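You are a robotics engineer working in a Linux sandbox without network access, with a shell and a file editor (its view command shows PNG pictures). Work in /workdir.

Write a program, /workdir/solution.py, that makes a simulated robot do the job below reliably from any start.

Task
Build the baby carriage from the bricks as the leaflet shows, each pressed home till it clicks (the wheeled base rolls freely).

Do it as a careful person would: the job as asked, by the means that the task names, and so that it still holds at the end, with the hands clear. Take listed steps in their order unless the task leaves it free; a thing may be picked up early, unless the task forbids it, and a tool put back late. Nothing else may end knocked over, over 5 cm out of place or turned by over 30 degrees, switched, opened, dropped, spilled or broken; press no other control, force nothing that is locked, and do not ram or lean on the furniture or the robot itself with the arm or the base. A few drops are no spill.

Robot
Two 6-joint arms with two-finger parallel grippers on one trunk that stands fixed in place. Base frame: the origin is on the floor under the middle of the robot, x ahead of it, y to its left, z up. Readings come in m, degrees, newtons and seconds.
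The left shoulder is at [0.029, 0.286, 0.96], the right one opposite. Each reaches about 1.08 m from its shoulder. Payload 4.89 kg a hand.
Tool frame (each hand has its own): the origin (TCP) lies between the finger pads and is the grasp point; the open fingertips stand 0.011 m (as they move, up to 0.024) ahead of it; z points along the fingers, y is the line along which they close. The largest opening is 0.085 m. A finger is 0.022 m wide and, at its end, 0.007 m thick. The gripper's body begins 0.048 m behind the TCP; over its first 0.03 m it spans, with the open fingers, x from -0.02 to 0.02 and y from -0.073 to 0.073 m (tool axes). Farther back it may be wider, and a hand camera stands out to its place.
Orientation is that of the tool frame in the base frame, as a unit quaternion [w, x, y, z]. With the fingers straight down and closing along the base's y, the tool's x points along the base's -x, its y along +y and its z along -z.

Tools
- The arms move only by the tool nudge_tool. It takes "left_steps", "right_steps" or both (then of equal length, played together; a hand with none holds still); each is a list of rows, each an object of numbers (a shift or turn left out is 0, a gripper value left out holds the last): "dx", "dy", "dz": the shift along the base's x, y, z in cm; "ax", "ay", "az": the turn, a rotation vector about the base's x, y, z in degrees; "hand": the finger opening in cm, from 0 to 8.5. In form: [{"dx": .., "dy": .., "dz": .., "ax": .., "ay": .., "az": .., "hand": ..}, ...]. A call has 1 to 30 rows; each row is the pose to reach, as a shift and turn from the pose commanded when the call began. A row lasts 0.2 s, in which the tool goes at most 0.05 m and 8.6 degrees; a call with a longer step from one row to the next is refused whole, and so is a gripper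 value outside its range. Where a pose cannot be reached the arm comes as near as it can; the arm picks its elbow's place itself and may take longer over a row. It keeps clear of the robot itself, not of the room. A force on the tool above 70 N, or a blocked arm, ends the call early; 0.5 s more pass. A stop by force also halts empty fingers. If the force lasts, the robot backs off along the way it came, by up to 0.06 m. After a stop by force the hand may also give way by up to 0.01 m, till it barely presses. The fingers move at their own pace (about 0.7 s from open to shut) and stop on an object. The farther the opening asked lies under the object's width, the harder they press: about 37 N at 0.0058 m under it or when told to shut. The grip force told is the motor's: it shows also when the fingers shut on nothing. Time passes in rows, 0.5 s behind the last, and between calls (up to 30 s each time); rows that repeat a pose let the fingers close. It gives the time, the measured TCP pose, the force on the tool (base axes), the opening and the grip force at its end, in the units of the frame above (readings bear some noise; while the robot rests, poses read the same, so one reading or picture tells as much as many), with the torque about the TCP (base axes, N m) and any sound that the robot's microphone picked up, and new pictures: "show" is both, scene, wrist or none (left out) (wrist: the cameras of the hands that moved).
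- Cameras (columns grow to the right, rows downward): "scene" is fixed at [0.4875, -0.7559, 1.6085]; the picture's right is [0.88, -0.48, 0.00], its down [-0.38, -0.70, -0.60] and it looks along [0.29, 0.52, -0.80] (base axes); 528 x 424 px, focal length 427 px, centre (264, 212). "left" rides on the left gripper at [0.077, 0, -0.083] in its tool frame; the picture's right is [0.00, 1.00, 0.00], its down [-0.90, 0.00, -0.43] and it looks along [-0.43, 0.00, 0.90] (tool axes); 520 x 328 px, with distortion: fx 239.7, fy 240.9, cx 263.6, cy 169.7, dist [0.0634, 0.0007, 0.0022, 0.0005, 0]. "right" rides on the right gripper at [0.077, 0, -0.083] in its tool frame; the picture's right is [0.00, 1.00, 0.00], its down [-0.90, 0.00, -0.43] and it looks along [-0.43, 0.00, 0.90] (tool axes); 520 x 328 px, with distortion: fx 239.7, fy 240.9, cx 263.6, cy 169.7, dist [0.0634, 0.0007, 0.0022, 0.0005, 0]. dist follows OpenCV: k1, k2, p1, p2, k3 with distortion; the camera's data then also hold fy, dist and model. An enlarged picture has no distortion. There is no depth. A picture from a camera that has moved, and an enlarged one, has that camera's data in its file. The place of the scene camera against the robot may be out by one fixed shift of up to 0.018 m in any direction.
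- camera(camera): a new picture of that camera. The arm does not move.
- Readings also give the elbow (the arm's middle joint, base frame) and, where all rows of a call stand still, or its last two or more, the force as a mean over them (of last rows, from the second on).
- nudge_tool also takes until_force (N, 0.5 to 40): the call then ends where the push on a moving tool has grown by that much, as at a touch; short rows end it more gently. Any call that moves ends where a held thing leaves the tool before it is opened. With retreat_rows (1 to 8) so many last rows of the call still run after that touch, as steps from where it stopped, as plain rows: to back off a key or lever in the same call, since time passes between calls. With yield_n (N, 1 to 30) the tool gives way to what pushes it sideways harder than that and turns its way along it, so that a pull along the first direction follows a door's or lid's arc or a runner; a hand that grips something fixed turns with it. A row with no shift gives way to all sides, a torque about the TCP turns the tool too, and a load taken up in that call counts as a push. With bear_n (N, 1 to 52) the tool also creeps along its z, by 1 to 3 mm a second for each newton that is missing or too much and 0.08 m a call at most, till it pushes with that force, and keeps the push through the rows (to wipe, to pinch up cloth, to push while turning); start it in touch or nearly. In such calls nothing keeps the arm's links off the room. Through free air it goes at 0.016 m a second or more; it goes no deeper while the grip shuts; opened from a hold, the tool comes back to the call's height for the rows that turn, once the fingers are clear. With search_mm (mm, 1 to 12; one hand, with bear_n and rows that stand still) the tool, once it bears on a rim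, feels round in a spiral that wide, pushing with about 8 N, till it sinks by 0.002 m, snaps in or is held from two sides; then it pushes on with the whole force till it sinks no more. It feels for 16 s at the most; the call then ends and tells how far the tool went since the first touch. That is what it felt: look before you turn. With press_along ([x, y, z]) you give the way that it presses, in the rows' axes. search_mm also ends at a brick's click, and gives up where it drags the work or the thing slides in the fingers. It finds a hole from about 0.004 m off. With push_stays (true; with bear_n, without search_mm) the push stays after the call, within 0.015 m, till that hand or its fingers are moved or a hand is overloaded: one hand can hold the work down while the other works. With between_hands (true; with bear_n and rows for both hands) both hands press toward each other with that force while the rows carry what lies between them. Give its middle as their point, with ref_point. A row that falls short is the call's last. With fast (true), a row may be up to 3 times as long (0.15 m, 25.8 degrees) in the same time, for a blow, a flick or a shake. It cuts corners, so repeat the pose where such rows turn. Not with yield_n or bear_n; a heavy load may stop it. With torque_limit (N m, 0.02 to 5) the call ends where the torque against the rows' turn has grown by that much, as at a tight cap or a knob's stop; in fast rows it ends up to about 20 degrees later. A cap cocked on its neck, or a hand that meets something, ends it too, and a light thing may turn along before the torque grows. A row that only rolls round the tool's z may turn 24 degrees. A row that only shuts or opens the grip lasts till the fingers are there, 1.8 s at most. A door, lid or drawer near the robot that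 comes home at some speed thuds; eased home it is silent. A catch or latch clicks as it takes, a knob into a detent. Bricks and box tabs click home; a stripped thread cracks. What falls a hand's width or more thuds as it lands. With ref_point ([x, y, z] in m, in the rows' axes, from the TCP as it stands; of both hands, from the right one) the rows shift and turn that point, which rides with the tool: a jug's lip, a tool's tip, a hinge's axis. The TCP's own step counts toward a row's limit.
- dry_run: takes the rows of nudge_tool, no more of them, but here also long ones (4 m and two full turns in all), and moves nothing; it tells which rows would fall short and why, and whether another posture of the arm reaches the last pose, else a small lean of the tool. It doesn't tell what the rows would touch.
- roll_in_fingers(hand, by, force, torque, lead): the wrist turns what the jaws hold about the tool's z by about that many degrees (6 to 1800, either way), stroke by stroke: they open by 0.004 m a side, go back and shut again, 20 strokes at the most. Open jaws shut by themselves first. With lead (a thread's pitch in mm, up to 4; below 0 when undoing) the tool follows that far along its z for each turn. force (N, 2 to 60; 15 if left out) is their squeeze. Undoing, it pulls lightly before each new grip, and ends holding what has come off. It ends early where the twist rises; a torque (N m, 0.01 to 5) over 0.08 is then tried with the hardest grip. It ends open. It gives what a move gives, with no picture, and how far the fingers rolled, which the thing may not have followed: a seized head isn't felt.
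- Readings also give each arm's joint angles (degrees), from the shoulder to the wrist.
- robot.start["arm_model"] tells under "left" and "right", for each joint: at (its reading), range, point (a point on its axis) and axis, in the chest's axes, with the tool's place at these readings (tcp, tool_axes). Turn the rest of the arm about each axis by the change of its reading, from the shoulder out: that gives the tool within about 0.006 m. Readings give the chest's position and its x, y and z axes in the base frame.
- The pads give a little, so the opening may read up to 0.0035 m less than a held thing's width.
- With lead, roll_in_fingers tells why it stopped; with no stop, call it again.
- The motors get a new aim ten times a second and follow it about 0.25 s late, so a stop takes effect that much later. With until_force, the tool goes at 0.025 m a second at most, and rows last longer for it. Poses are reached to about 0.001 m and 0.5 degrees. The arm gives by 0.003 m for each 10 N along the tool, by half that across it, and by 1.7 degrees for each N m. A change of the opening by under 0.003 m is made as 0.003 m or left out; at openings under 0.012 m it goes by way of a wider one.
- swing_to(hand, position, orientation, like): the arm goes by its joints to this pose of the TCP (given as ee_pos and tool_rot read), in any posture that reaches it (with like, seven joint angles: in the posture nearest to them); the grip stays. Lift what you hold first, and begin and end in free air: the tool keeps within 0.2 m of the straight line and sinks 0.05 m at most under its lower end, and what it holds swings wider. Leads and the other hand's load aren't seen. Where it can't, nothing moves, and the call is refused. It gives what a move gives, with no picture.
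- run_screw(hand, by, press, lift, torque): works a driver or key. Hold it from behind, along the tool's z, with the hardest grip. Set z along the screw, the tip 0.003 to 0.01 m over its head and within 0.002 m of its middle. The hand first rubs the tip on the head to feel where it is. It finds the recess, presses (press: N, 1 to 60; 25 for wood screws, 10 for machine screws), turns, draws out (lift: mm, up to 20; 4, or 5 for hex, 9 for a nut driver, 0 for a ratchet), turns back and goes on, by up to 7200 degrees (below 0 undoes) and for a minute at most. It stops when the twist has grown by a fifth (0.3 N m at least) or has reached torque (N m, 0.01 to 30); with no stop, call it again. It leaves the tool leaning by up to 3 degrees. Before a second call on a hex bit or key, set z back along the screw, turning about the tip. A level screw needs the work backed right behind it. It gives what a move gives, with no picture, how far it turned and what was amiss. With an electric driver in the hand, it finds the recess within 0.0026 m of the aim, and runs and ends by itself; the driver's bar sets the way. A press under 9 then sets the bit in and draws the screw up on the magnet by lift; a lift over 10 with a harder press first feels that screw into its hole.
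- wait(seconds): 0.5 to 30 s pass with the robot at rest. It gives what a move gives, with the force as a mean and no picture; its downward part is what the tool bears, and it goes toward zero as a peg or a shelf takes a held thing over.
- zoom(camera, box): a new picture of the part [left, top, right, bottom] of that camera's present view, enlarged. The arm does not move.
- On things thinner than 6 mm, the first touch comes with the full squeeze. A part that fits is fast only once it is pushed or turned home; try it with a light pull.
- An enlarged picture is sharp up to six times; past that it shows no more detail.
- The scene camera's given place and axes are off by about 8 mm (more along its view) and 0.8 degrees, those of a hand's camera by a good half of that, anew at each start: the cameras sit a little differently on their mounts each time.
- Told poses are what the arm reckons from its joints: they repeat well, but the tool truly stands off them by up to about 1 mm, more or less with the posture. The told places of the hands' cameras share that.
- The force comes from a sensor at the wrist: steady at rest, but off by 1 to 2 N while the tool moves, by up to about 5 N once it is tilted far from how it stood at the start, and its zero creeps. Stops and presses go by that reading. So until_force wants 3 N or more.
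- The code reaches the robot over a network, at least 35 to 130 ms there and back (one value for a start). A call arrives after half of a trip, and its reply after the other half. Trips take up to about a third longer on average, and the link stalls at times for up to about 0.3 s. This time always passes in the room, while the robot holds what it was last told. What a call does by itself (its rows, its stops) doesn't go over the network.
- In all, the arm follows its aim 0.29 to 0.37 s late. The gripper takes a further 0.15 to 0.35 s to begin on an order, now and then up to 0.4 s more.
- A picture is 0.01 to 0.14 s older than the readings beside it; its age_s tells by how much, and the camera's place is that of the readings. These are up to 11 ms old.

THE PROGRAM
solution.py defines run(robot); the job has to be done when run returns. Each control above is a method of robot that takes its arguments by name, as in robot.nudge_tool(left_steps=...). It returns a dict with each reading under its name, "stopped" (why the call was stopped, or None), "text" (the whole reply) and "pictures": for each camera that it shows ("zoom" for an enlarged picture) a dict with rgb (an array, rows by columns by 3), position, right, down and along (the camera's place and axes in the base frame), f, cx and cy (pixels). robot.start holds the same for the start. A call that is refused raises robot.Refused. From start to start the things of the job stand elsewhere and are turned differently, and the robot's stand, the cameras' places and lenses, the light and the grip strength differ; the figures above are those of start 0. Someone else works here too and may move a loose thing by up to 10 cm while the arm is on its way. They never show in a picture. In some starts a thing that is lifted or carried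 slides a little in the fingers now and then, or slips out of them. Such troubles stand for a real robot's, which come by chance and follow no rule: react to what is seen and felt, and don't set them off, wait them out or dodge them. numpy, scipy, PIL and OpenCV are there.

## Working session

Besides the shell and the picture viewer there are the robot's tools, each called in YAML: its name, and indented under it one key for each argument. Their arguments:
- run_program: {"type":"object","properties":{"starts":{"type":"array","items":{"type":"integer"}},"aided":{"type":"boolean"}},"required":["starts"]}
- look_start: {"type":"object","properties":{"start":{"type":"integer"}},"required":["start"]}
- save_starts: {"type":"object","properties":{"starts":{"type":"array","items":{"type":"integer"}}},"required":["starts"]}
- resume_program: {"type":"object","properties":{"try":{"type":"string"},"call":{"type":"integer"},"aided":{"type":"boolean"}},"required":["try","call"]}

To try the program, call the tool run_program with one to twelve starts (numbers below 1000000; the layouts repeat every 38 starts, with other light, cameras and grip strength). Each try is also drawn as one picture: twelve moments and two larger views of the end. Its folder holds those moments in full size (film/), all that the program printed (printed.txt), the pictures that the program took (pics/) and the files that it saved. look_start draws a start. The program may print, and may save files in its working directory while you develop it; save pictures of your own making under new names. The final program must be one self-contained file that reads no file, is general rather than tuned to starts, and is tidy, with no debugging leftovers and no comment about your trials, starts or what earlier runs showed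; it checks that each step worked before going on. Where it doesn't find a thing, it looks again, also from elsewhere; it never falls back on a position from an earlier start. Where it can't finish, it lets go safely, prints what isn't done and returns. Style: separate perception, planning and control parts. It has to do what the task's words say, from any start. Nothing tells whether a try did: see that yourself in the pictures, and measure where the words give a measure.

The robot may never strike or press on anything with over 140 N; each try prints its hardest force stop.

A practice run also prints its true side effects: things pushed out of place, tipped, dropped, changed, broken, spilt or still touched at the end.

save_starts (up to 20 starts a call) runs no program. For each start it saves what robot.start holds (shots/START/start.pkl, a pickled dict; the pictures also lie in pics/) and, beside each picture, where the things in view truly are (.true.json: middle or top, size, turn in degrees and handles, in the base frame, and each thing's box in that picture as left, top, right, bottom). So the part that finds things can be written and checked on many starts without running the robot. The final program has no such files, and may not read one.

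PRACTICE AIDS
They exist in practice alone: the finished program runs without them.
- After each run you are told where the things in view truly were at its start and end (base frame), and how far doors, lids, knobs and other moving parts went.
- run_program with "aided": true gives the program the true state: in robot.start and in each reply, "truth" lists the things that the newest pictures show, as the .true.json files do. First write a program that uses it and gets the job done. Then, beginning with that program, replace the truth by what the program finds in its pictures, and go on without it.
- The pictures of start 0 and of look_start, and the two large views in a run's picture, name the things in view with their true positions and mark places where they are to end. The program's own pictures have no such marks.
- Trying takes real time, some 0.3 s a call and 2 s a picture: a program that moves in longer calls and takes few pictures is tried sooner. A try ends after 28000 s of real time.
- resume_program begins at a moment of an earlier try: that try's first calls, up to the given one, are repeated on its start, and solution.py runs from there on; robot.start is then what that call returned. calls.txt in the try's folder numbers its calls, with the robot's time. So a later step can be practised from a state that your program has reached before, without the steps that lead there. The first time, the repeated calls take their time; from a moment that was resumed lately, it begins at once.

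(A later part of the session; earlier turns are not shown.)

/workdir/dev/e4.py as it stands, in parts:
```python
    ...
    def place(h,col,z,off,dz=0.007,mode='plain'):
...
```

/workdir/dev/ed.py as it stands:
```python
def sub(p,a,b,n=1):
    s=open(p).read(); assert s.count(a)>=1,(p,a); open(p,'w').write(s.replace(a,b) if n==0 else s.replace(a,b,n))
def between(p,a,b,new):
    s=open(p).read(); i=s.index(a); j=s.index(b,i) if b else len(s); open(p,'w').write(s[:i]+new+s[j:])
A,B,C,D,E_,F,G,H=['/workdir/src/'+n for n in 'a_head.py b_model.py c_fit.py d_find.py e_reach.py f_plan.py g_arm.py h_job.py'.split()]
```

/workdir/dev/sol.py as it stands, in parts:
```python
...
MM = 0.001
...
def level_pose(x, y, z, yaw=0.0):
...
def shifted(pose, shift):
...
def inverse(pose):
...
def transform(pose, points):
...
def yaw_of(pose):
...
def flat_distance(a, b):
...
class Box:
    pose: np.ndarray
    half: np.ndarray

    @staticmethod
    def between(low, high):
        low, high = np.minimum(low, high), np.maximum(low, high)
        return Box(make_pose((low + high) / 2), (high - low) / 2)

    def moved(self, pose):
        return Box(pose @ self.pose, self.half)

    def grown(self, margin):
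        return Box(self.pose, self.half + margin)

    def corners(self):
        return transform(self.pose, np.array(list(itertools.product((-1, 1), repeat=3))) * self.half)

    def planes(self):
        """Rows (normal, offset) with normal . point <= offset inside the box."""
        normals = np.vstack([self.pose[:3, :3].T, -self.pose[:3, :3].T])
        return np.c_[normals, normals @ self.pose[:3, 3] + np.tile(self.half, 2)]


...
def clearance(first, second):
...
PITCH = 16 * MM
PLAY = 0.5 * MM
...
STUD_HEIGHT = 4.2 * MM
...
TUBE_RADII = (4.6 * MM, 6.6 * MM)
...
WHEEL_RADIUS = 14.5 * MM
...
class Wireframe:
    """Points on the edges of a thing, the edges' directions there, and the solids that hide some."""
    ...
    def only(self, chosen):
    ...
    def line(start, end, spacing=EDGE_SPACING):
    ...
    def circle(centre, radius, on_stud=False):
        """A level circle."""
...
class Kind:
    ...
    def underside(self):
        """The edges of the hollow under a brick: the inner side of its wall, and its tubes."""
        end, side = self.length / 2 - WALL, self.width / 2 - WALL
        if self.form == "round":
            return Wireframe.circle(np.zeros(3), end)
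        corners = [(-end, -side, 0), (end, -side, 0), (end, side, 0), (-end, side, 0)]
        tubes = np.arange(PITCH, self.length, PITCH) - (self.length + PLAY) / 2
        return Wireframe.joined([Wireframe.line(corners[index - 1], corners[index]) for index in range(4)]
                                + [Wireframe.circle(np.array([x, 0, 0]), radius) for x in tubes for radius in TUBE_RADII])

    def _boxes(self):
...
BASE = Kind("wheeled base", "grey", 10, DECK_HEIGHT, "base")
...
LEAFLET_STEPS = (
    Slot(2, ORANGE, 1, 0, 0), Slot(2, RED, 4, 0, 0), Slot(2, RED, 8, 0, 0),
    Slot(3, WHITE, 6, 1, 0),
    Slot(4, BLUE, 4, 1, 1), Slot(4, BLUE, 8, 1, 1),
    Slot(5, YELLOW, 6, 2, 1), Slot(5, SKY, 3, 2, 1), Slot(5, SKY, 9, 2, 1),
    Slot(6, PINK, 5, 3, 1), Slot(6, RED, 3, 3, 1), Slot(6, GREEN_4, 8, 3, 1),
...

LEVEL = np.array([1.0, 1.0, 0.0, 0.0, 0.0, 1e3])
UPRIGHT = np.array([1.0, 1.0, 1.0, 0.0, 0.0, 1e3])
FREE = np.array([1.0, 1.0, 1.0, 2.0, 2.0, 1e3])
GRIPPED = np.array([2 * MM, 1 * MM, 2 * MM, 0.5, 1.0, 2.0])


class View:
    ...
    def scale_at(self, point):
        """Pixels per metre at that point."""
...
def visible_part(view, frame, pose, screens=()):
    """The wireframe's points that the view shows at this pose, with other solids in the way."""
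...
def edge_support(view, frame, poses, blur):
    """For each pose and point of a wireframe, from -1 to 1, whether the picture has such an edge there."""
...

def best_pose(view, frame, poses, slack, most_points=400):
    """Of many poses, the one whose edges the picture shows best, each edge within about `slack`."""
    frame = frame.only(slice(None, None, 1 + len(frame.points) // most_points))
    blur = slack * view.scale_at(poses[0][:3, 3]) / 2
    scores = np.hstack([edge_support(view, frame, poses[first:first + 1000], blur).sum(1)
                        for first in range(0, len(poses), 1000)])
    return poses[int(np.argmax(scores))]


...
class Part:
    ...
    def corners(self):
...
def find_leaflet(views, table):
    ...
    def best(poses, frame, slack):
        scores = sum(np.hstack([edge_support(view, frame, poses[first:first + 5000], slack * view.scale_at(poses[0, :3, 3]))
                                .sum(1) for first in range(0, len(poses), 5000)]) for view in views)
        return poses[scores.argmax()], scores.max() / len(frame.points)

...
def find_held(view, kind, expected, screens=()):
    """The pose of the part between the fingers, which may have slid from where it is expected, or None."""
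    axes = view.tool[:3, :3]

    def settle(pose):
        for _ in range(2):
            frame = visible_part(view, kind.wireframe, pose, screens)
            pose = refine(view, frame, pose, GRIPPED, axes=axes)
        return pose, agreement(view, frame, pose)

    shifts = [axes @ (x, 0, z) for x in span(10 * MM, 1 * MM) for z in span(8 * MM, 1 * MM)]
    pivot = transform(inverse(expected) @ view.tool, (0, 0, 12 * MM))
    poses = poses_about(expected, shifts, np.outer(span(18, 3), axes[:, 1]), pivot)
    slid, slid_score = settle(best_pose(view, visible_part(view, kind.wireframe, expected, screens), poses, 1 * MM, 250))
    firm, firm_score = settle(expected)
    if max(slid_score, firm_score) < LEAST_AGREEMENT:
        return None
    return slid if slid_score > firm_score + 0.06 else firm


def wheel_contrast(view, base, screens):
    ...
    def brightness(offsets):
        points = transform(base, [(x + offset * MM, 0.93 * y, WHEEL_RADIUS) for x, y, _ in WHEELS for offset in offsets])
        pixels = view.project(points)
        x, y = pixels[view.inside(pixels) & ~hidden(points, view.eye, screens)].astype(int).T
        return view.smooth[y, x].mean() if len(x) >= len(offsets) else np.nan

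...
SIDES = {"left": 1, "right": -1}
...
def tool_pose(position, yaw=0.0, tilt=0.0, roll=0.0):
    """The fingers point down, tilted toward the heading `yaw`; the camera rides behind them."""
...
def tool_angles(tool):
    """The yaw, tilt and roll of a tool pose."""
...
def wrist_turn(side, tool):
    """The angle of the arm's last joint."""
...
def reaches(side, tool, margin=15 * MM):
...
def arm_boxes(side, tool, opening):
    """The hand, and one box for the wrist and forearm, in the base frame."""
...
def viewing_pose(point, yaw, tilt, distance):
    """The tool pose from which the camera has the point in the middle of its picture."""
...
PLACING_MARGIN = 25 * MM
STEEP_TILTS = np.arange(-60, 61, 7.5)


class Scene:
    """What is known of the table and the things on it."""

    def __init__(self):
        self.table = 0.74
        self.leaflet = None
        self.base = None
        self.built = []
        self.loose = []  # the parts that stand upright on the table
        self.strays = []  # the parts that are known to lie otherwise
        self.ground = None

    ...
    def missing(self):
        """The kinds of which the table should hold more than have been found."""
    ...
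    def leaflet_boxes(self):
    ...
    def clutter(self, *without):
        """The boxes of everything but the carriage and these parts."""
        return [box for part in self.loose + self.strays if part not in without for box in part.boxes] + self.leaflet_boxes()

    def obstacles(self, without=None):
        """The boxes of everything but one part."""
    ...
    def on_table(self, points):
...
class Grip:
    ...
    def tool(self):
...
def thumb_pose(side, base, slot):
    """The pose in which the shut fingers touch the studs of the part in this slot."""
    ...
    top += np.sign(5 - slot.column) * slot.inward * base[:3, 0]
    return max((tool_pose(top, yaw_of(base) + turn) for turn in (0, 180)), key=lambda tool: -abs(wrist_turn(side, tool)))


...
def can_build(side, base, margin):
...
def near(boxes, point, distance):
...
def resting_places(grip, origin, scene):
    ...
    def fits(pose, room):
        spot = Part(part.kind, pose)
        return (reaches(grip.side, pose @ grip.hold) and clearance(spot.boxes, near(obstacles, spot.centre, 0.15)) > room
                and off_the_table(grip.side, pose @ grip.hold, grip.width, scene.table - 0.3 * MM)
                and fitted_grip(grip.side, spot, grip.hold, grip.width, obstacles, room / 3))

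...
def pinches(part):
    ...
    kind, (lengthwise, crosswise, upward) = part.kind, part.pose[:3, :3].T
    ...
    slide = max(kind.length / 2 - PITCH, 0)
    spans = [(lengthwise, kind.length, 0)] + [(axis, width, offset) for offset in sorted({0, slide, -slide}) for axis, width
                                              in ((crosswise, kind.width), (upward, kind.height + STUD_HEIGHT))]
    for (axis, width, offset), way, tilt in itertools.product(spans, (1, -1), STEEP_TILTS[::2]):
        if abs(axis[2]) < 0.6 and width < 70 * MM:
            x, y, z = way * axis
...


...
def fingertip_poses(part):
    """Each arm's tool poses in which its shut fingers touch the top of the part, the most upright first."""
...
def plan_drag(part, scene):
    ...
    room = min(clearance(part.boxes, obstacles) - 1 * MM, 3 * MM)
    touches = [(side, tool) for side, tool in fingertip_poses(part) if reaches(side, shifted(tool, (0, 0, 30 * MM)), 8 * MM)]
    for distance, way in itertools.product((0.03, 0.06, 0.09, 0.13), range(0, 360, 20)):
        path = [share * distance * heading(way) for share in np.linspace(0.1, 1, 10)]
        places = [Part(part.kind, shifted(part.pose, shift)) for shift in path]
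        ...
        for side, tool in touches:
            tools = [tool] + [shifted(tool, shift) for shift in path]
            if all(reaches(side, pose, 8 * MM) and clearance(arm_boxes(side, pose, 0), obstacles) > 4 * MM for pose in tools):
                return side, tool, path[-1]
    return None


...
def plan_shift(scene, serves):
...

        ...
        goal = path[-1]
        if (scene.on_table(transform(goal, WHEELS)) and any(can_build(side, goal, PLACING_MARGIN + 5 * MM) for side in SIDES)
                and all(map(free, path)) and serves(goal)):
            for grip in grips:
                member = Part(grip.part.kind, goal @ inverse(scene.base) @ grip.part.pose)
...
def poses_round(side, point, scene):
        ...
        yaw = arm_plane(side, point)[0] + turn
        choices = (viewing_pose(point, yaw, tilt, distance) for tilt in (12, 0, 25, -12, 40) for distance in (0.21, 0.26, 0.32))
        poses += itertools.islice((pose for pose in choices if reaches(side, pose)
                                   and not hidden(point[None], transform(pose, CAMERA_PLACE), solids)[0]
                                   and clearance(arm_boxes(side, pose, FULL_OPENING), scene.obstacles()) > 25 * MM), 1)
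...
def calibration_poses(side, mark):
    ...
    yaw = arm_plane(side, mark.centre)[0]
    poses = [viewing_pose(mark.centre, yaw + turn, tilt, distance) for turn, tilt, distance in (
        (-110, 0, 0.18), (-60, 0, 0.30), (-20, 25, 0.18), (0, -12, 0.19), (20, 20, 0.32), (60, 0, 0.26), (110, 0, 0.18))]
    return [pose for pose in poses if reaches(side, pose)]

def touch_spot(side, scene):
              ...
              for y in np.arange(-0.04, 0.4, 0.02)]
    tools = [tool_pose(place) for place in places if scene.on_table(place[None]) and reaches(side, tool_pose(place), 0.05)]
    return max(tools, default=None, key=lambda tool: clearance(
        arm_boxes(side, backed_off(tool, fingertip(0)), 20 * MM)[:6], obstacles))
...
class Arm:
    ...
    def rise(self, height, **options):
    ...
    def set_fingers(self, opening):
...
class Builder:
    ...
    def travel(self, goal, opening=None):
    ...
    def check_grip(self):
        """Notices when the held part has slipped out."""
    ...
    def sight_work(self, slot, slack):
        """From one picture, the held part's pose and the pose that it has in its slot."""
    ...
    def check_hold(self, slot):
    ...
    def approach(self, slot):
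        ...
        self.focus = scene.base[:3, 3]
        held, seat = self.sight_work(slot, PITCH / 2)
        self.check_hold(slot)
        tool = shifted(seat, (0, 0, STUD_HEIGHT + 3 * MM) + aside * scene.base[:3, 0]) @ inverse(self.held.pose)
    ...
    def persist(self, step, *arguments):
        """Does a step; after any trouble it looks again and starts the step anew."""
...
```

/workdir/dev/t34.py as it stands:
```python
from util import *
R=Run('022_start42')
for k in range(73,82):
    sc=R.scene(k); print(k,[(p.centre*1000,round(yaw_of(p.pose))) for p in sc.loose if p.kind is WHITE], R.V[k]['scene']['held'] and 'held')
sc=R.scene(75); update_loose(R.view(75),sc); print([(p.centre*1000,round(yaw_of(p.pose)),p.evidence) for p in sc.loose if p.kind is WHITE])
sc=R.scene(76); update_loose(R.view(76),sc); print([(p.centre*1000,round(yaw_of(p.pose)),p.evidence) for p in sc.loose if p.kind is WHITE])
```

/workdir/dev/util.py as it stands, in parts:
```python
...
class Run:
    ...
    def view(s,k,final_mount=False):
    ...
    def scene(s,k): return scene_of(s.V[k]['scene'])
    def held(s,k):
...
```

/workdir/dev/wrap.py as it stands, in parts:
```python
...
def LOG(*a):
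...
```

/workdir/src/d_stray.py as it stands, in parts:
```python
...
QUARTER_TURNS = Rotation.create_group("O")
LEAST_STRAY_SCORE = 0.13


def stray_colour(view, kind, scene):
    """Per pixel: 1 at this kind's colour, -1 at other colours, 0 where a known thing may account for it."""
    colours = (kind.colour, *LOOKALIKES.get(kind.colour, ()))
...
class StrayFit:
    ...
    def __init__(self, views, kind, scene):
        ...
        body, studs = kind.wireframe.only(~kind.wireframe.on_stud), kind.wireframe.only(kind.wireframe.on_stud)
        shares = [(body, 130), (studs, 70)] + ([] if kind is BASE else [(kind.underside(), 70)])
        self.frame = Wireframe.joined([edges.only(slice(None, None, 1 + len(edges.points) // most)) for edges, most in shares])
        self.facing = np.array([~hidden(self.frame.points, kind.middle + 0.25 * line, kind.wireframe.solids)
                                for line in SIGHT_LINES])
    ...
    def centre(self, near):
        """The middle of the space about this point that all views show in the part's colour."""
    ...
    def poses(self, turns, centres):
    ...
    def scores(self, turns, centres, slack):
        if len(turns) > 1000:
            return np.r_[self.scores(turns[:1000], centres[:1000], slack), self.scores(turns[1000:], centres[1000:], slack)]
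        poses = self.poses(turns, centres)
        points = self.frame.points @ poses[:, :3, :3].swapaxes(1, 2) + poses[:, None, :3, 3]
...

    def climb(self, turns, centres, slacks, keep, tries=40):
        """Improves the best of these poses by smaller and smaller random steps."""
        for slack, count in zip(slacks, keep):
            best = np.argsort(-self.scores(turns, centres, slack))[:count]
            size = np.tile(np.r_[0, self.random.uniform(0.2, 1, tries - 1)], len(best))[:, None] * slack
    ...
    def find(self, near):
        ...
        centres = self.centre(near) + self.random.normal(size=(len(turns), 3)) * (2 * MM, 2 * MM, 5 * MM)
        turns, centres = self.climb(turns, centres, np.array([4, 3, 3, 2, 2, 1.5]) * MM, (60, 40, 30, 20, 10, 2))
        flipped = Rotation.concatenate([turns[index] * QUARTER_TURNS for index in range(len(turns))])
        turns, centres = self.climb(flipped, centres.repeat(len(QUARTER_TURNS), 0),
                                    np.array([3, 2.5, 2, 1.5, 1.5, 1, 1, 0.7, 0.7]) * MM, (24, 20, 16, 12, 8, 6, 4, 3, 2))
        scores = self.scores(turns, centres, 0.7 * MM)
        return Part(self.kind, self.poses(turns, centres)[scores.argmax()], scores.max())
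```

View /workdir/dev/v.png

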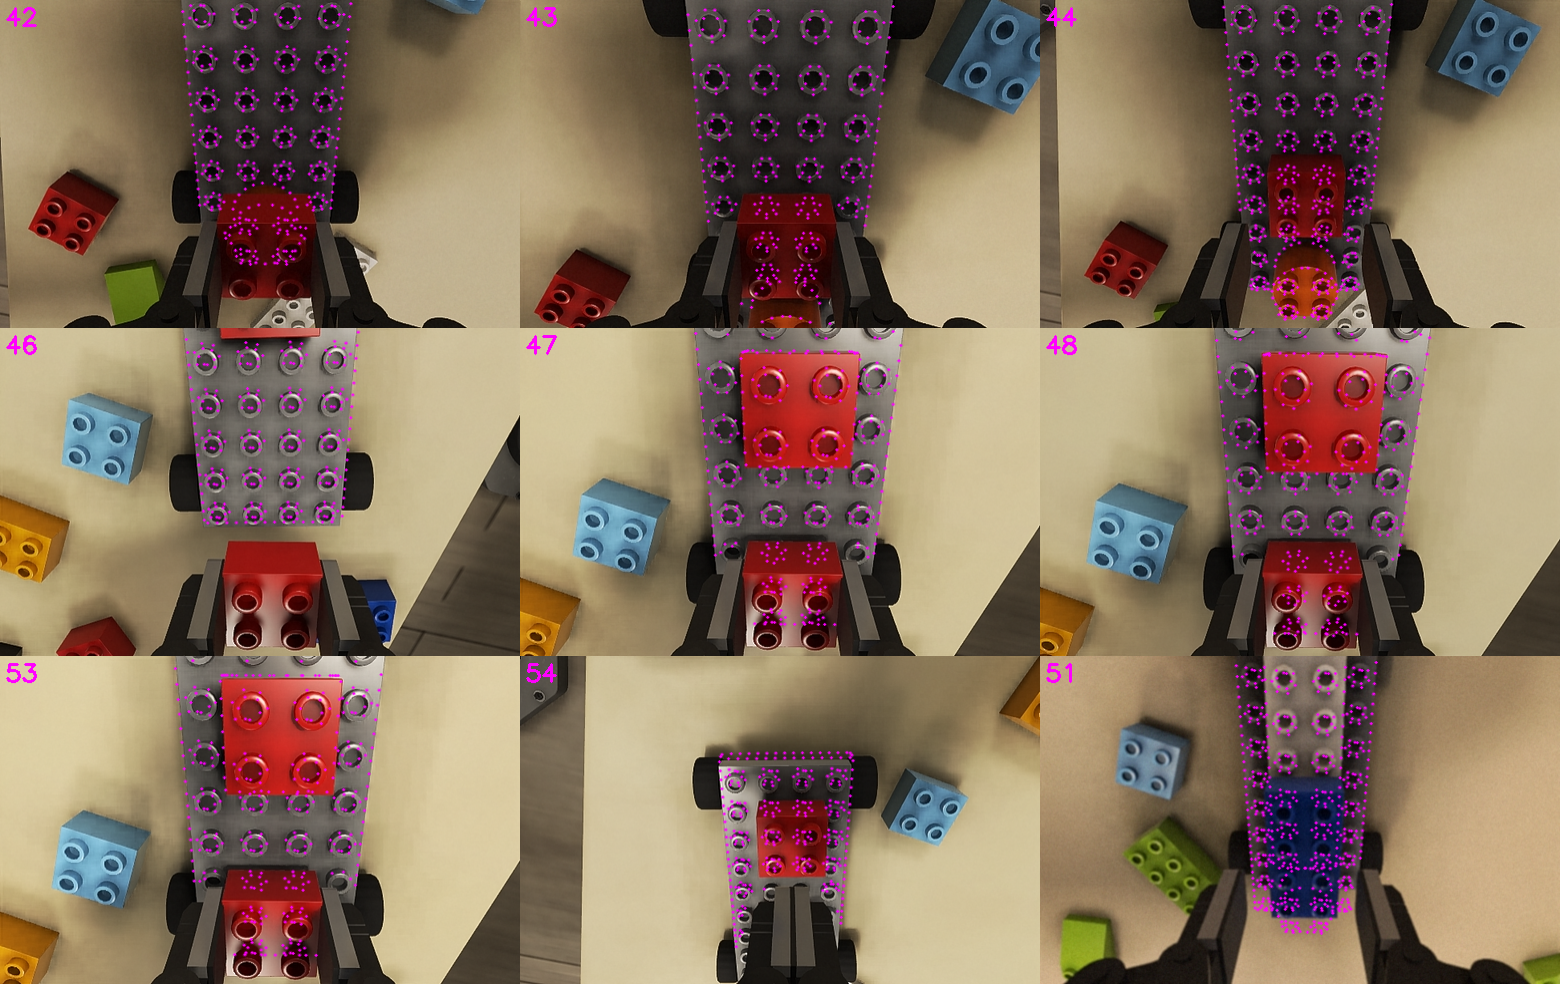

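```bash
cd /workdir; python3 - <<'E'
import sys; sys.path.insert(0,'dev')
from ed import *
S='/workdir/src/d_stray.py'
sub(B,'''        tubes = np.arange(PITCH, self.length, PITCH) - (self.length + PLAY) / 2
        return Wireframe.joined([Wireframe.line(corners[index - 1], corners[index]) for index in range(4)]
                                + [Wireframe.circle(np.array([x, 0, 0]), radius) for x in tubes for radius in TUBE_RADII])
''','''        walls = [Wireframe.line(corners[index - 1], corners[index]) for index in range(4)]
        tubes = [Wireframe.circle(np.array([x - (self.length + PLAY) / 2, 0, 0]), radius)
                 for x in np.arange(PITCH, self.length, PITCH) for radius in TUBE_RADII]
        return Wireframe.joined(walls + tubes)
''')
sub(D,'''        scores = sum(np.hstack([edge_support(view, frame, poses[first:first + 5000], slack * view.scale_at(poses[0, :3, 3]))
                                .sum(1) for first in range(0, len(poses), 5000)]) for view in views)
''','''        scores = sum(pose_scores(view, frame, poses, slack * view.scale_at(poses[0, :3, 3])) for view in views)
''')
sub(C,'''def best_pose(view, frame, poses, slack, most_points=400):
    """Of many poses, the one whose edges the picture shows best, each edge within about `slack`."""
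    frame = frame.only(slice(None, None, 1 + len(frame.points) // most_points))
    blur = slack * view.scale_at(poses[0][:3, 3]) / 2
    scores = np.hstack([edge_support(view, frame, poses[first:first + 1000], blur).sum(1)
                        for first in range(0, len(poses), 1000)])
    return poses[int(np.argmax(scores))]
''','''def pose_scores(view, frame, poses, blur):
    """For each of many poses, how much of the wireframe the picture shows there."""
    return np.hstack([edge_support(view, frame, poses[first:first + POSES_AT_ONCE], blur).sum(1)
                      for first in range(0, len(poses), POSES_AT_ONCE)])


def best_pose(view, frame, poses, slack, most_points=400):
    """Of many poses, the one whose edges the picture shows best, each edge within about `slack`."""
    blur = slack * view.scale_at(poses[0][:3, 3]) / 2
    return poses[pose_scores(view, frame.thinned(most_points), poses, blur).argmax()]
''')
sub(C,'''LEVEL = np.array(''','''# How far a fit may move a thing: along three axes, then about them.
LEVEL = np.array(''')
sub(C,'''GRIPPED = np.array([2 * MM, 1 * MM, 2 * MM, 0.5, 1.0, 2.0])
''','''GRIPPED = np.array([2 * MM, 1 * MM, 2 * MM, 0.5, 1.0, 2.0])
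POSES_AT_ONCE = 1000
''')
sub(B,'''    @staticmethod
    def joined(frames):''','''    def thinned(self, most_points):
        return self.only(slice(None, None, 1 + len(self.points) // most_points))

    @staticmethod
    def joined(frames):''')
sub(D,'''    slid, slid_score = settle(best_pose(view, visible_part(view, kind.wireframe, expected, screens), poses, 1 * MM, 250))
''','''    in_sight = visible_part(view, kind.wireframe, expected, screens)
    slid, slid_score = settle(best_pose(view, in_sight, poses, 1 * MM, 250))
''')
sub(D,'''        points = transform(base, [(x + offset * MM, 0.93 * y, WHEEL_RADIUS) for x, y, _ in WHEELS for offset in offsets])
''','''        points = transform(base, [(x + offset * MM, 0.93 * y, WHEEL_RADIUS)
                                  for x, y, _ in WHEELS for offset in offsets])
''')
sub(S,'''        shares = [(body, 130), (studs, 70)] + ([] if kind is BASE else [(kind.underside(), 70)])
        self.frame = Wireframe.joined([edges.only(slice(None, None, 1 + len(edges.points) // most)) for edges, most in shares])
''','''        hollow = [] if kind is BASE else [kind.underside().thinned(70)]
        self.frame = Wireframe.joined([body.thinned(130), studs.thinned(70)] + hollow)
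''')
sub(S,'''        if len(turns) > 1000:
            return np.r_[self.scores(turns[:1000], centres[:1000], slack), self.scores(turns[1000:], centres[1000:], slack)]
''','''        """For each pose, how well the views show the part's colour and edges there, each within about `slack`."""
        if len(turns) > POSES_AT_ONCE:
            return np.hstack([self.scores(turns[some], centres[some], slack)
                              for some in (slice(POSES_AT_ONCE), slice(POSES_AT_ONCE, None))])
''')
sub(S,'''    def climb(self, turns, centres, slacks, keep, tries=40):
        """Improves the best of these poses by smaller and smaller random steps."""
        for slack, count in zip(slacks, keep):
''','''    def climb(self, turns, centres, rounds, tries=40):
        """Improves the best of these poses by smaller and smaller random steps."""
        for slack, count in rounds:
''')
sub(S,'''        turns, centres = self.climb(turns, centres, np.array([4, 3, 3, 2, 2, 1.5]) * MM, (60, 40, 30, 20, 10, 2))
''','''        turns, centres = self.climb(turns, centres, COARSE_ROUNDS)
''')
sub(S,'''        turns, centres = self.climb(flipped, centres.repeat(len(QUARTER_TURNS), 0),
                                    np.array([3, 2.5, 2, 1.5, 1.5, 1, 1, 0.7, 0.7]) * MM, (24, 20, 16, 12, 8, 6, 4, 3, 2))
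''','''        turns, centres = self.climb(flipped, centres.repeat(len(QUARTER_TURNS), 0), FINE_ROUNDS)
''')
sub(S,'''LEAST_STRAY_SCORE = 0.13
''','''LEAST_STRAY_SCORE = 0.13
# The rounds of a search: the size of its steps, and how many poses it keeps.
COARSE_ROUNDS = tuple(zip(np.array([4, 3, 3, 2, 2, 1.5]) * MM, (60, 40, 30, 20, 10, 2)))
FINE_ROUNDS = tuple(zip(np.array([3, 2.5, 2, 1.5, 1.5, 1, 1, 0.7, 0.7]) * MM, (24, 20, 16, 12, 8, 6, 4, 3, 2)))
''')
sub(F,'''        return [box for part in self.loose + self.strays if part not in without for box in part.boxes] + self.leaflet_boxes()
''','''        parts = [part for part in self.loose + self.strays if part not in without]
        return [box for part in parts for box in part.boxes] + self.leaflet_boxes()
''')
sub(F,'''    return max((tool_pose(top, yaw_of(base) + turn) for turn in (0, 180)), key=lambda tool: -abs(wrist_turn(side, tool)))
''','''    tools = [tool_pose(top, yaw_of(base) + turn) for turn in (0, 180)]
    return min(tools, key=lambda tool: abs(wrist_turn(side, tool)))
''')
sub(F,'''        return (reaches(grip.side, pose @ grip.hold) and clearance(spot.boxes, near(obstacles, spot.centre, 0.15)) > room
''','''        return (reaches(grip.side, pose @ grip.hold)
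                and clearance(spot.boxes, near(obstacles, spot.centre, 0.15)) > room
''')
sub(F,'''    spans = [(lengthwise, kind.length, 0)] + [(axis, width, offset) for offset in sorted({0, slide, -slide}) for axis, width
                                              in ((crosswise, kind.width), (upward, kind.height + STUD_HEIGHT))]
''','''    spans = [(lengthwise, kind.length, 0)]
    for offset in sorted({0, slide, -slide}):
        spans += [(crosswise, kind.width, offset), (upward, kind.height + STUD_HEIGHT, offset)]
''')
sub(F,'''    touches = [(side, tool) for side, tool in fingertip_poses(part) if reaches(side, shifted(tool, (0, 0, 30 * MM)), 8 * MM)]
''','''    touches = [(side, tool) for side, tool in fingertip_poses(part)
               if reaches(side, shifted(tool, (0, 0, 30 * MM)), 8 * MM)]
''')
sub(F,'''            tools = [tool] + [shifted(tool, shift) for shift in path]
            if all(reaches(side, pose, 8 * MM) and clearance(arm_boxes(side, pose, 0), obstacles) > 4 * MM for pose in tools):
''','''            if all(reaches(side, pose, 8 * MM) and clearance(arm_boxes(side, pose, 0), obstacles) > 4 * MM
                   for pose in [tool] + [shifted(tool, shift) for shift in path]):
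''')
sub(F,'''        if (scene.on_table(transform(goal, WHEELS)) and any(can_build(side, goal, PLACING_MARGIN + 5 * MM) for side in SIDES)
''','''        if (scene.on_table(transform(goal, WHEELS))
                and any(can_build(side, goal, PLACING_MARGIN + 5 * MM) for side in SIDES)
''')
sub(F,'''        choices = (viewing_pose(point, yaw, tilt, distance) for tilt in (12, 0, 25, -12, 40) for distance in (0.21, 0.26, 0.32))
''','''        choices = (viewing_pose(point, yaw, tilt, distance)
                   for tilt in (12, 0, 25, -12, 40) for distance in (0.21, 0.26, 0.32))
''')
sub(F,'''    poses = [viewing_pose(mark.centre, yaw + turn, tilt, distance) for turn, tilt, distance in (
        (-110, 0, 0.18), (-60, 0, 0.30), (-20, 25, 0.18), (0, -12, 0.19), (20, 20, 0.32), (60, 0, 0.26), (110, 0, 0.18))]
''','''    poses = [viewing_pose(mark.centre, yaw + turn, tilt, distance) for turn, tilt, distance in CALIBRATION_VIEWS]
''')
sub(F,'''STEEP_TILTS = np.arange(-60, 61, 7.5)
''','''STEEP_TILTS = np.arange(-60, 61, 7.5)
USUAL_TABLE_HEIGHT = 0.74  # only where the cameras begin to look; the table is then measured and felt
# The turn, tilt and distance of each look at the brick that a camera is checked on.
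CALIBRATION_VIEWS = ((-110, 0, 0.18), (-60, 0, 0.30), (-20, 25, 0.18), (0, -12, 0.19),
                     (20, 20, 0.32), (60, 0, 0.26), (110, 0, 0.18))
''')
sub(F,"self.table = 0.74\n        self.leaflet","self.table = USUAL_TABLE_HEIGHT\n        self.leaflet")
sub(F,'''    tools = [tool_pose(place) for place in places if scene.on_table(place[None]) and reaches(side, tool_pose(place), 0.05)]
''','''    tools = [tool for tool in map(tool_pose, places) if scene.on_table(tool[None, :3, 3]) and reaches(side, tool, 0.05)]
''')
sub(H,'''        held, seat = self.sight_work(slot, PITCH / 2)
        self.check_hold(slot)''','''        _, seat = self.sight_work(slot, PITCH / 2)
        self.check_hold(slot)''')
E
python3 dev/lint.py
cat > dev/e14.py <<'E'
# drop the base on purpose while it is carried
_pd2=Builder.put_down; DROPS=[0]
def _drop(self,goal):
    if self.held.kind is BASE and DROPS[0]<1:
        DROPS[0]+=1; arm=self.working; sc=self.scene
        r=np.random.default_rng(int(self.arms['left'].lens['rgb'].sum()))
        near_parts=sorted(sc.loose,key=lambda p:flat_distance(p.pose,arm.aim))[:4]
        for _ in range(100):
            p=near_parts[r.integers(4)]
            T=level_pose(*(p.centre[:2]+r.uniform(-.045,.045,2)),sc.table+.04,yaw_of(arm.aim@self.held.pose)+r.uniform(-30,30))@inverse(self.held.pose)
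            if reaches(arm.side,T) and clearance(arm_boxes(arm.side,T,.085),sc.obstacles())>.01 and sc.on_table(T[None,:3,3]): break
        self.travel(T); LOG('DROP',T[:3,3]*1000,tool_angles(T),'over',p.kind.name)
        arm.set_fingers(.085); arm.rise(.06); arm.set_fingers(0); self.focus=T[:3,3].copy()
        self.check_grip()
    return _pd2(self,goal)
Builder.put_down=_drop
_gs=good_sites
def good_sites(scene):
    for s in _gs(scene):
        if DROPS[0] or s is not scene.base: yield s
def main(b):
    b.persist(b.get_ready); b.persist(b.prepare_site)
    for slot in LEAFLET_STEPS[:2]: b.persist(b.add,slot)
    LOG('missing',[k.name for k in b.scene.missing()])
E
python3 dev/build.py dev/wrap.py dev/e14.py; python3 dev/t34.py | tail -1; timeout 100 python3 dev/t33.py 022_start42 2
```

```text
unused run
[(array([ 756.942, -125.726,  742.957]), 78, np.float64(318.5039399325518))]
42 31 orange round brick old 178 0.21 new 179 0.39 moved 0.4
42 37 orange round brick old 91 0.23 new 89 0.25 moved 0.3
```

run_program:
  starts: [80,81,82,83,84,85]
  aided: true

```text
start 80: the program ran to its end; ended at 200 s after 95 calls; force stops 0; side effects: none; picture: runs/024_start80/film.png
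truly, at the start (base frame, m): grey wheeled base middle [0.841, -0.061, 0.758], turned -8.0 degrees; red two-by-two brick middle [0.656, -0.283, 0.752], turned -36.0 degrees; red two-by-two brick middle [0.973, -0.437, 0.752], turned 27.0 degrees; orange round brick middle [0.715, 0.153, 0.752], turned 24.0 degrees; white two-by-six building plate middle [0.748, -0.221, 0.745], turned -36.0 degrees; blue two-by-four brick middle [0.907, 0.221, 0.752], turned -89.0 degrees; blue two-by-four brick middle [0.764, -0.524, 0.752], turned 28.0 degrees; light blue two-by-two brick middle [0.676, -0.026, 0.752], turned -5.0 degrees; yellow two-by-four brick middle [0.759, 0.234, 0.752], turned -121.0 degrees; light blue two-by-two brick middle [0.908, -0.291, 0.752], turned 70.0 degrees; pink two-by-two building plate middle [0.835, 0.147, 0.745], turned 65.0 degrees; red two-by-two brick middle [0.895, 0.15, 0.752], turned -87.0 degrees; light green two-by-four brick middle [0.698, -0.097, 0.752], turned 140.0 degrees; red two-by-two brick middle [0.808, -0.418, 0.752], turned -162.0 degrees; light green two-by-three brick middle [0.973, 0.16, 0.752], turned 45.0 degrees; light green two-by-two sloped brick middle [0.991, -0.123, 0.752], turned 35.0 degrees
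truly, at the end (base frame, m): grey wheeled base middle [0.734, -0.206, 0.761], turned -4.0 degrees; red two-by-two brick middle [0.656, -0.283, 0.752], turned -36.0 degrees; red two-by-two brick middle [0.973, -0.437, 0.752], turned 27.0 degrees; orange round brick middle [0.715, 0.153, 0.752], turned 24.0 degrees; white two-by-six building plate middle [0.748, -0.221, 0.745], turned -36.0 degrees; blue two-by-four brick middle [0.907, 0.221, 0.752], turned -89.0 degrees; blue two-by-four brick middle [0.764, -0.524, 0.752], turned 28.0 degrees; light blue two-by-two brick middle [0.676, -0.026, 0.752], turned -5.0 degrees; yellow two-by-four brick middle [0.759, 0.234, 0.752], turned -121.0 degrees; light blue two-by-two brick middle [0.908, -0.291, 0.752], turned 70.0 degrees; pink two-by-two building plate middle [0.835, 0.147, 0.745], turned 65.0 degrees; red two-by-two brick middle [0.895, 0.15, 0.752], turned -87.0 degrees; light green two-by-four brick middle [0.698, -0.097, 0.752], turned 140.0 degrees; red two-by-two brick middle [0.808, -0.418, 0.752], turned -162.0 degrees; light green two-by-three brick middle [0.973, 0.16, 0.752], turned 45.0 degrees; light green two-by-two sloped brick middle [0.991, -0.123, 0.752], turned 35.0 degrees

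start 81: the program ran to its end; ended at 572 s after 274 calls; force stops 0; side effects: none; picture: runs/024_start81/film.png
truly, at the start (base frame, m): grey wheeled base middle [0.852, -0.22, 0.758], turned 93.0 degrees; red two-by-two brick middle [0.76, -0.215, 0.752], turned -30.0 degrees; red two-by-two brick middle [0.805, -0.543, 0.752], turned -179.0 degrees; orange round brick middle [0.703, -0.176, 0.752], turned -1.0 degrees; white two-by-six building plate middle [0.885, -0.439, 0.745], turned -106.0 degrees; blue two-by-four brick middle [0.913, -0.08, 0.752], turned 164.0 degrees; blue two-by-four brick middle [0.696, -0.292, 0.752], turned -5.0 degrees; light blue two-by-two brick middle [0.717, -0.051, 0.752], turned 50.0 degrees; yellow two-by-four brick middle [0.95, 0.119, 0.752], turned 37.0 degrees; light blue two-by-two brick middle [0.741, -0.701, 0.752], turned -83.0 degrees; pink two-by-two building plate middle [0.745, 0.195, 0.745], turned 159.0 degrees; red two-by-two brick middle [0.85, 0.03, 0.752], turned -138.0 degrees; light green two-by-four brick middle [0.717, 0.087, 0.752], turned -34.0 degrees; red two-by-two brick middle [0.779, -0.344, 0.752], turned 103.0 degrees; light green two-by-three brick middle [0.952, -0.276, 0.752], turned -123.0 degrees; light green two-by-two sloped brick middle [0.741, -0.416, 0.752], turned 142.0 degrees
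truly, at the end (base frame, m): grey wheeled base middle [0.761, -0.059, 0.758], turned 61.0 degrees; red two-by-two brick middle [0.759, -0.217, 0.752], turned -32.0 degrees; red two-by-two brick middle [0.805, -0.543, 0.752], turned -179.0 degrees; orange round brick middle [0.73, -0.115, 0.784], turned -119.0 degrees; white two-by-six building plate middle [0.885, -0.439, 0.745], turned -106.0 degrees; blue two-by-four brick middle [0.913, -0.08, 0.752], turned 164.0 degrees; blue two-by-four brick middle [0.696, -0.292, 0.752], turned -5.0 degrees; light blue two-by-two brick middle [0.68, -0.02, 0.752], turned 49.0 degrees; yellow two-by-four brick middle [0.95, 0.119, 0.752], turned 37.0 degrees; light blue two-by-two brick middle [0.741, -0.701, 0.752], turned -83.0 degrees; pink two-by-two building plate middle [0.745, 0.195, 0.745], turned 159.0 degrees; red two-by-two brick middle [0.85, 0.03, 0.752], turned -138.0 degrees; light green two-by-four brick middle [0.717, 0.087, 0.752], turned -34.0 degrees; red two-by-two brick middle [0.754, -0.073, 0.784], turned -29.0 degrees; light green two-by-three brick middle [0.952, -0.276, 0.752], turned -123.0 degrees; light green two-by-two sloped brick middle [0.741, -0.416, 0.752], turned 142.0 degrees

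start 82: the program ran to its end; ended at 3967 s after 1836 calls; force stops 0; side effects: none; picture: runs/024_start82/film.png
truly, at the start (base frame, m): grey wheeled base middle [0.909, -0.195, 0.758], turned 135.0 degrees; red two-by-two brick middle [0.796, -0.036, 0.752], turned -61.0 degrees; red two-by-two brick middle [0.718, -0.037, 0.752], turned -143.0 degrees; orange round brick middle [0.669, 0.043, 0.752], turned -169.0 degrees; white two-by-six building plate middle [0.737, -0.181, 0.745], turned 56.0 degrees; blue two-by-four brick middle [0.966, 0.327, 0.752], turned 91.0 degrees; blue two-by-four brick middle [0.883, -0.034, 0.752], turned 4.0 degrees; light blue two-by-two brick middle [0.877, 0.297, 0.752], turned 157.0 degrees; yellow two-by-four brick middle [0.731, 0.037, 0.752], turned -106.0 degrees; light blue two-by-two brick middle [0.768, -0.317, 0.752], turned 82.0 degrees; pink two-by-two building plate middle [0.795, 0.141, 0.745], turned -60.0 degrees; red two-by-two brick middle [0.71, 0.337, 0.752], turned -84.0 degrees; light green two-by-four brick middle [0.802, 0.34, 0.752], turned -25.0 degrees; red two-by-two brick middle [0.901, -0.358, 0.752], turned -152.0 degrees; light green two-by-three brick middle [0.721, 0.173, 0.752], turned 147.0 degrees; light green two-by-two sloped brick middle [0.712, -0.354, 0.752], turned 175.0 degrees
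truly, at the end (base frame, m): grey wheeled base middle [0.84, -0.148, 0.759], turned -109.0 degrees; red two-by-two brick middle [0.796, -0.036, 0.752], turned -61.0 degrees; red two-by-two brick middle [0.718, -0.037, 0.752], turned -143.0 degrees; orange round brick middle [0.669, 0.043, 0.752], turned -169.0 degrees; white two-by-six building plate middle [0.746, -0.199, 0.745], turned 30.0 degrees; blue two-by-four brick middle [0.966, 0.327, 0.752], turned 91.0 degrees; blue two-by-four brick middle [0.883, -0.034, 0.752], turned 4.0 degrees; light blue two-by-two brick middle [0.877, 0.297, 0.752], turned 157.0 degrees; yellow two-by-four brick middle [0.721, -0.1, 0.752], turned -166.0 degrees; light blue two-by-two brick middle [0.768, -0.317, 0.752], turned 82.0 degrees; pink two-by-two building plate middle [0.795, 0.141, 0.745], turned -60.0 degrees; red two-by-two brick middle [0.71, 0.337, 0.752], turned -84.0 degrees; light green two-by-four brick middle [0.802, 0.34, 0.752], turned -25.0 degrees; red two-by-two brick middle [0.901, -0.358, 0.752], turned -152.0 degrees; light green two-by-three brick middle [0.76, 0.22, 0.752], turned 176.0 degrees; light green two-by-two sloped brick middle [0.712, -0.354, 0.752], turned 175.0 degrees

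start 83: the program ran to its end; ended at 321 s after 172 calls; force stops 0; side effects: none; picture: runs/024_start83/film.png
truly, at the start (base frame, m): grey wheeled base middle [0.766, 0.043, 0.758], turned 88.0 degrees; red two-by-two brick middle [0.747, -0.413, 0.752], turned 52.0 degrees; red two-by-two brick middle [0.794, -0.192, 0.752], turned 22.0 degrees; orange round brick middle [0.819, 0.224, 0.752], turned 150.0 degrees; white two-by-six building plate middle [0.768, -0.102, 0.745], turned 25.0 degrees; blue two-by-four brick middle [1.009, 0.26, 0.752], turned -160.0 degrees; blue two-by-four brick middle [0.655, -0.194, 0.752], turned 176.0 degrees; light blue two-by-two brick middle [0.635, 0.306, 0.752], turned -139.0 degrees; yellow two-by-four brick middle [0.895, 0.145, 0.752], turned 168.0 degrees; light blue two-by-two brick middle [0.905, -0.455, 0.752], turned 68.0 degrees; pink two-by-two building plate middle [0.642, 0.158, 0.745], turned -161.0 degrees; red two-by-two brick middle [0.755, 0.3, 0.752], turned -83.0 degrees; light green two-by-four brick middle [0.955, 0.351, 0.752], turned -175.0 degrees; red two-by-two brick middle [0.637, -0.252, 0.752], turned 39.0 degrees; light green two-by-three brick middle [0.918, 0.015, 0.752], turned 102.0 degrees; light green two-by-two sloped brick middle [0.873, -0.188, 0.752], turned 1.0 degrees
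truly, at the end (base frame, m): grey wheeled base middle [0.76, 0.04, 0.758], turned -45.0 degrees; red two-by-two brick middle [0.747, -0.413, 0.752], turned 52.0 degrees; red two-by-two brick middle [0.807, -0.216, 0.752], turned 59.0 degrees; orange round brick middle [0.805, -0.006, 0.784], turned 135.0 degrees; white two-by-six building plate middle [0.766, -0.106, 0.745], turned 26.0 degrees; blue two-by-four brick middle [1.009, 0.26, 0.752], turned -160.0 degrees; blue two-by-four brick middle [0.655, -0.194, 0.752], turned 176.0 degrees; light blue two-by-two brick middle [0.635, 0.306, 0.752], turned -139.0 degrees; yellow two-by-four brick middle [0.895, 0.145, 0.752], turned 168.0 degrees; light blue two-by-two brick middle [0.905, -0.455, 0.752], turned 68.0 degrees; pink two-by-two building plate middle [0.642, 0.158, 0.745], turned -161.0 degrees; red two-by-two brick middle [0.771, 0.028, 0.784], turned -135.0 degrees; light green two-by-four brick middle [0.955, 0.351, 0.752], turned -175.0 degrees; red two-by-two brick middle [0.637, -0.252, 0.752], turned 39.0 degrees; light green two-by-three brick middle [0.918, 0.015, 0.752], turned 102.0 degrees; light green two-by-two sloped brick middle [0.873, -0.188, 0.752], turned 1.0 degrees

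start 84: the program ran to its end; ended at 177 s after 88 calls; force stops 0; side effects: none; picture: runs/024_start84/film.png
truly, at the start (base frame, m): grey wheeled base middle [0.865, -0.086, 0.758], turned -162.0 degrees; red two-by-two brick middle [0.703, -0.229, 0.752], turned 29.0 degrees; red two-by-two brick middle [0.912, -0.303, 0.752], turned 156.0 degrees; orange round brick middle [0.834, 0.3, 0.752], turned 56.0 degrees; white two-by-six building plate middle [0.781, -0.458, 0.745], turned 10.0 degrees; blue two-by-four brick middle [0.938, 0.276, 0.752], turned 53.0 degrees; blue two-by-four brick middle [0.775, -0.26, 0.752], turned 139.0 degrees; light blue two-by-two brick middle [0.736, 0.323, 0.752], turned -119.0 degrees; yellow two-by-four brick middle [0.917, 0.117, 0.752], turned -23.0 degrees; light blue two-by-two brick middle [0.854, -0.281, 0.752], turned -148.0 degrees; pink two-by-two building plate middle [0.718, 0.003, 0.745], turned 110.0 degrees; red two-by-two brick middle [0.884, 0.033, 0.752], turned 23.0 degrees; light green two-by-four brick middle [0.714, 0.468, 0.752], turned 51.0 degrees; red two-by-two brick middle [0.736, -0.112, 0.752], turned 72.0 degrees; light green two-by-three brick middle [0.79, 0.025, 0.752], turned -14.0 degrees; light green two-by-two sloped brick middle [0.672, -0.123, 0.752], turned -74.0 degrees
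truly, at the end (base frame, m): grey wheeled base middle [0.865, -0.086, 0.758], turned -162.0 degrees; red two-by-two brick middle [0.703, -0.229, 0.752], turned 29.0 degrees; red two-by-two brick middle [0.912, -0.303, 0.752], turned 156.0 degrees; orange round brick middle [0.834, 0.3, 0.752], turned 56.0 degrees; white two-by-six building plate middle [0.781, -0.458, 0.745], turned 10.0 degrees; blue two-by-four brick middle [0.938, 0.276, 0.752], turned 53.0 degrees; blue two-by-four brick middle [0.775, -0.26, 0.752], turned 139.0 degrees; light blue two-by-two brick middle [0.736, 0.323, 0.752], turned -119.0 degrees; yellow two-by-four brick middle [0.917, 0.117, 0.752], turned -23.0 degrees; light blue two-by-two brick middle [0.854, -0.281, 0.752], turned -148.0 degrees; pink two-by-two building plate middle [0.74, -0.179, 0.745], turned 110.0 degrees; red two-by-two brick middle [0.884, 0.033, 0.752], turned 23.0 degrees; light green two-by-four brick middle [0.714, 0.468, 0.752], turned 51.0 degrees; red two-by-two brick middle [0.736, -0.112, 0.752], turned 72.0 degrees; light green two-by-three brick middle [0.79, 0.025, 0.752], turned -14.0 degrees; light green two-by-two sloped brick middle [0.672, -0.123, 0.752], turned -74.0 degrees

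start 85: the program ran to its end; ended at 654 s after 340 calls; force stops 0; side effects: none; picture: runs/024_start85/film.png
truly, at the start (base frame, m): grey wheeled base middle [0.843, -0.002, 0.758], turned -99.0 degrees; red two-by-two brick middle [0.726, -0.061, 0.752], turned -47.0 degrees; red two-by-two brick middle [0.621, -0.319, 0.752], turned -82.0 degrees; orange round brick middle [0.812, 0.372, 0.752], turned 40.0 degrees; white two-by-six building plate middle [0.745, -0.403, 0.745], turned -162.0 degrees; blue two-by-four brick middle [0.982, 0.443, 0.752], turned 145.0 degrees; blue two-by-four brick middle [0.729, 0.048, 0.752], turned 172.0 degrees; light blue two-by-two brick middle [0.894, 0.219, 0.752], turned -154.0 degrees; yellow two-by-four brick middle [0.678, 0.379, 0.752], turned -176.0 degrees; light blue two-by-two brick middle [0.732, -0.229, 0.752], turned 98.0 degrees; pink two-by-two building plate middle [0.786, 0.124, 0.745], turned 164.0 degrees; red two-by-two brick middle [0.813, 0.247, 0.752], turned -33.0 degrees; light green two-by-four brick middle [0.991, 0.302, 0.752], turned -167.0 degrees; red two-by-two brick middle [0.901, -0.149, 0.752], turned -156.0 degrees; light green two-by-three brick middle [0.637, 0.009, 0.752], turned 79.0 degrees; light green two-by-two sloped brick middle [0.865, -0.308, 0.752], turned -102.0 degrees
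truly, at the end (base frame, m): grey wheeled base middle [0.759, 0.041, 0.758], turned -60.0 degrees; red two-by-two brick middle [0.726, -0.061, 0.752], turned -47.0 degrees; red two-by-two brick middle [0.767, 0.027, 0.784], turned -149.0 degrees; orange round brick middle [0.791, -0.014, 0.784], turned -59.0 degrees; white two-by-six building plate middle [0.745, -0.403, 0.745], turned -162.0 degrees; blue two-by-four brick middle [0.982, 0.443, 0.752], turned 145.0 degrees; blue two-by-four brick middle [0.716, 0.167, 0.752], turned -128.0 degrees; light blue two-by-two brick middle [0.894, 0.219, 0.752], turned -154.0 degrees; yellow two-by-four brick middle [0.678, 0.379, 0.752], turned -176.0 degrees; light blue two-by-two brick middle [0.732, -0.229, 0.752], turned 98.0 degrees; pink two-by-two building plate middle [0.789, 0.123, 0.745], turned 169.0 degrees; red two-by-two brick middle [0.813, 0.247, 0.752], turned -33.0 degrees; light green two-by-four brick middle [0.991, 0.302, 0.752], turned -167.0 degrees; red two-by-two brick middle [0.901, -0.149, 0.752], turned -156.0 degrees; light green two-by-three brick middle [0.637, 0.009, 0.752], turned 79.0 degrees; light green two-by-two sloped brick middle [0.865, -0.308, 0.752], turned -102.0 degrees
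```

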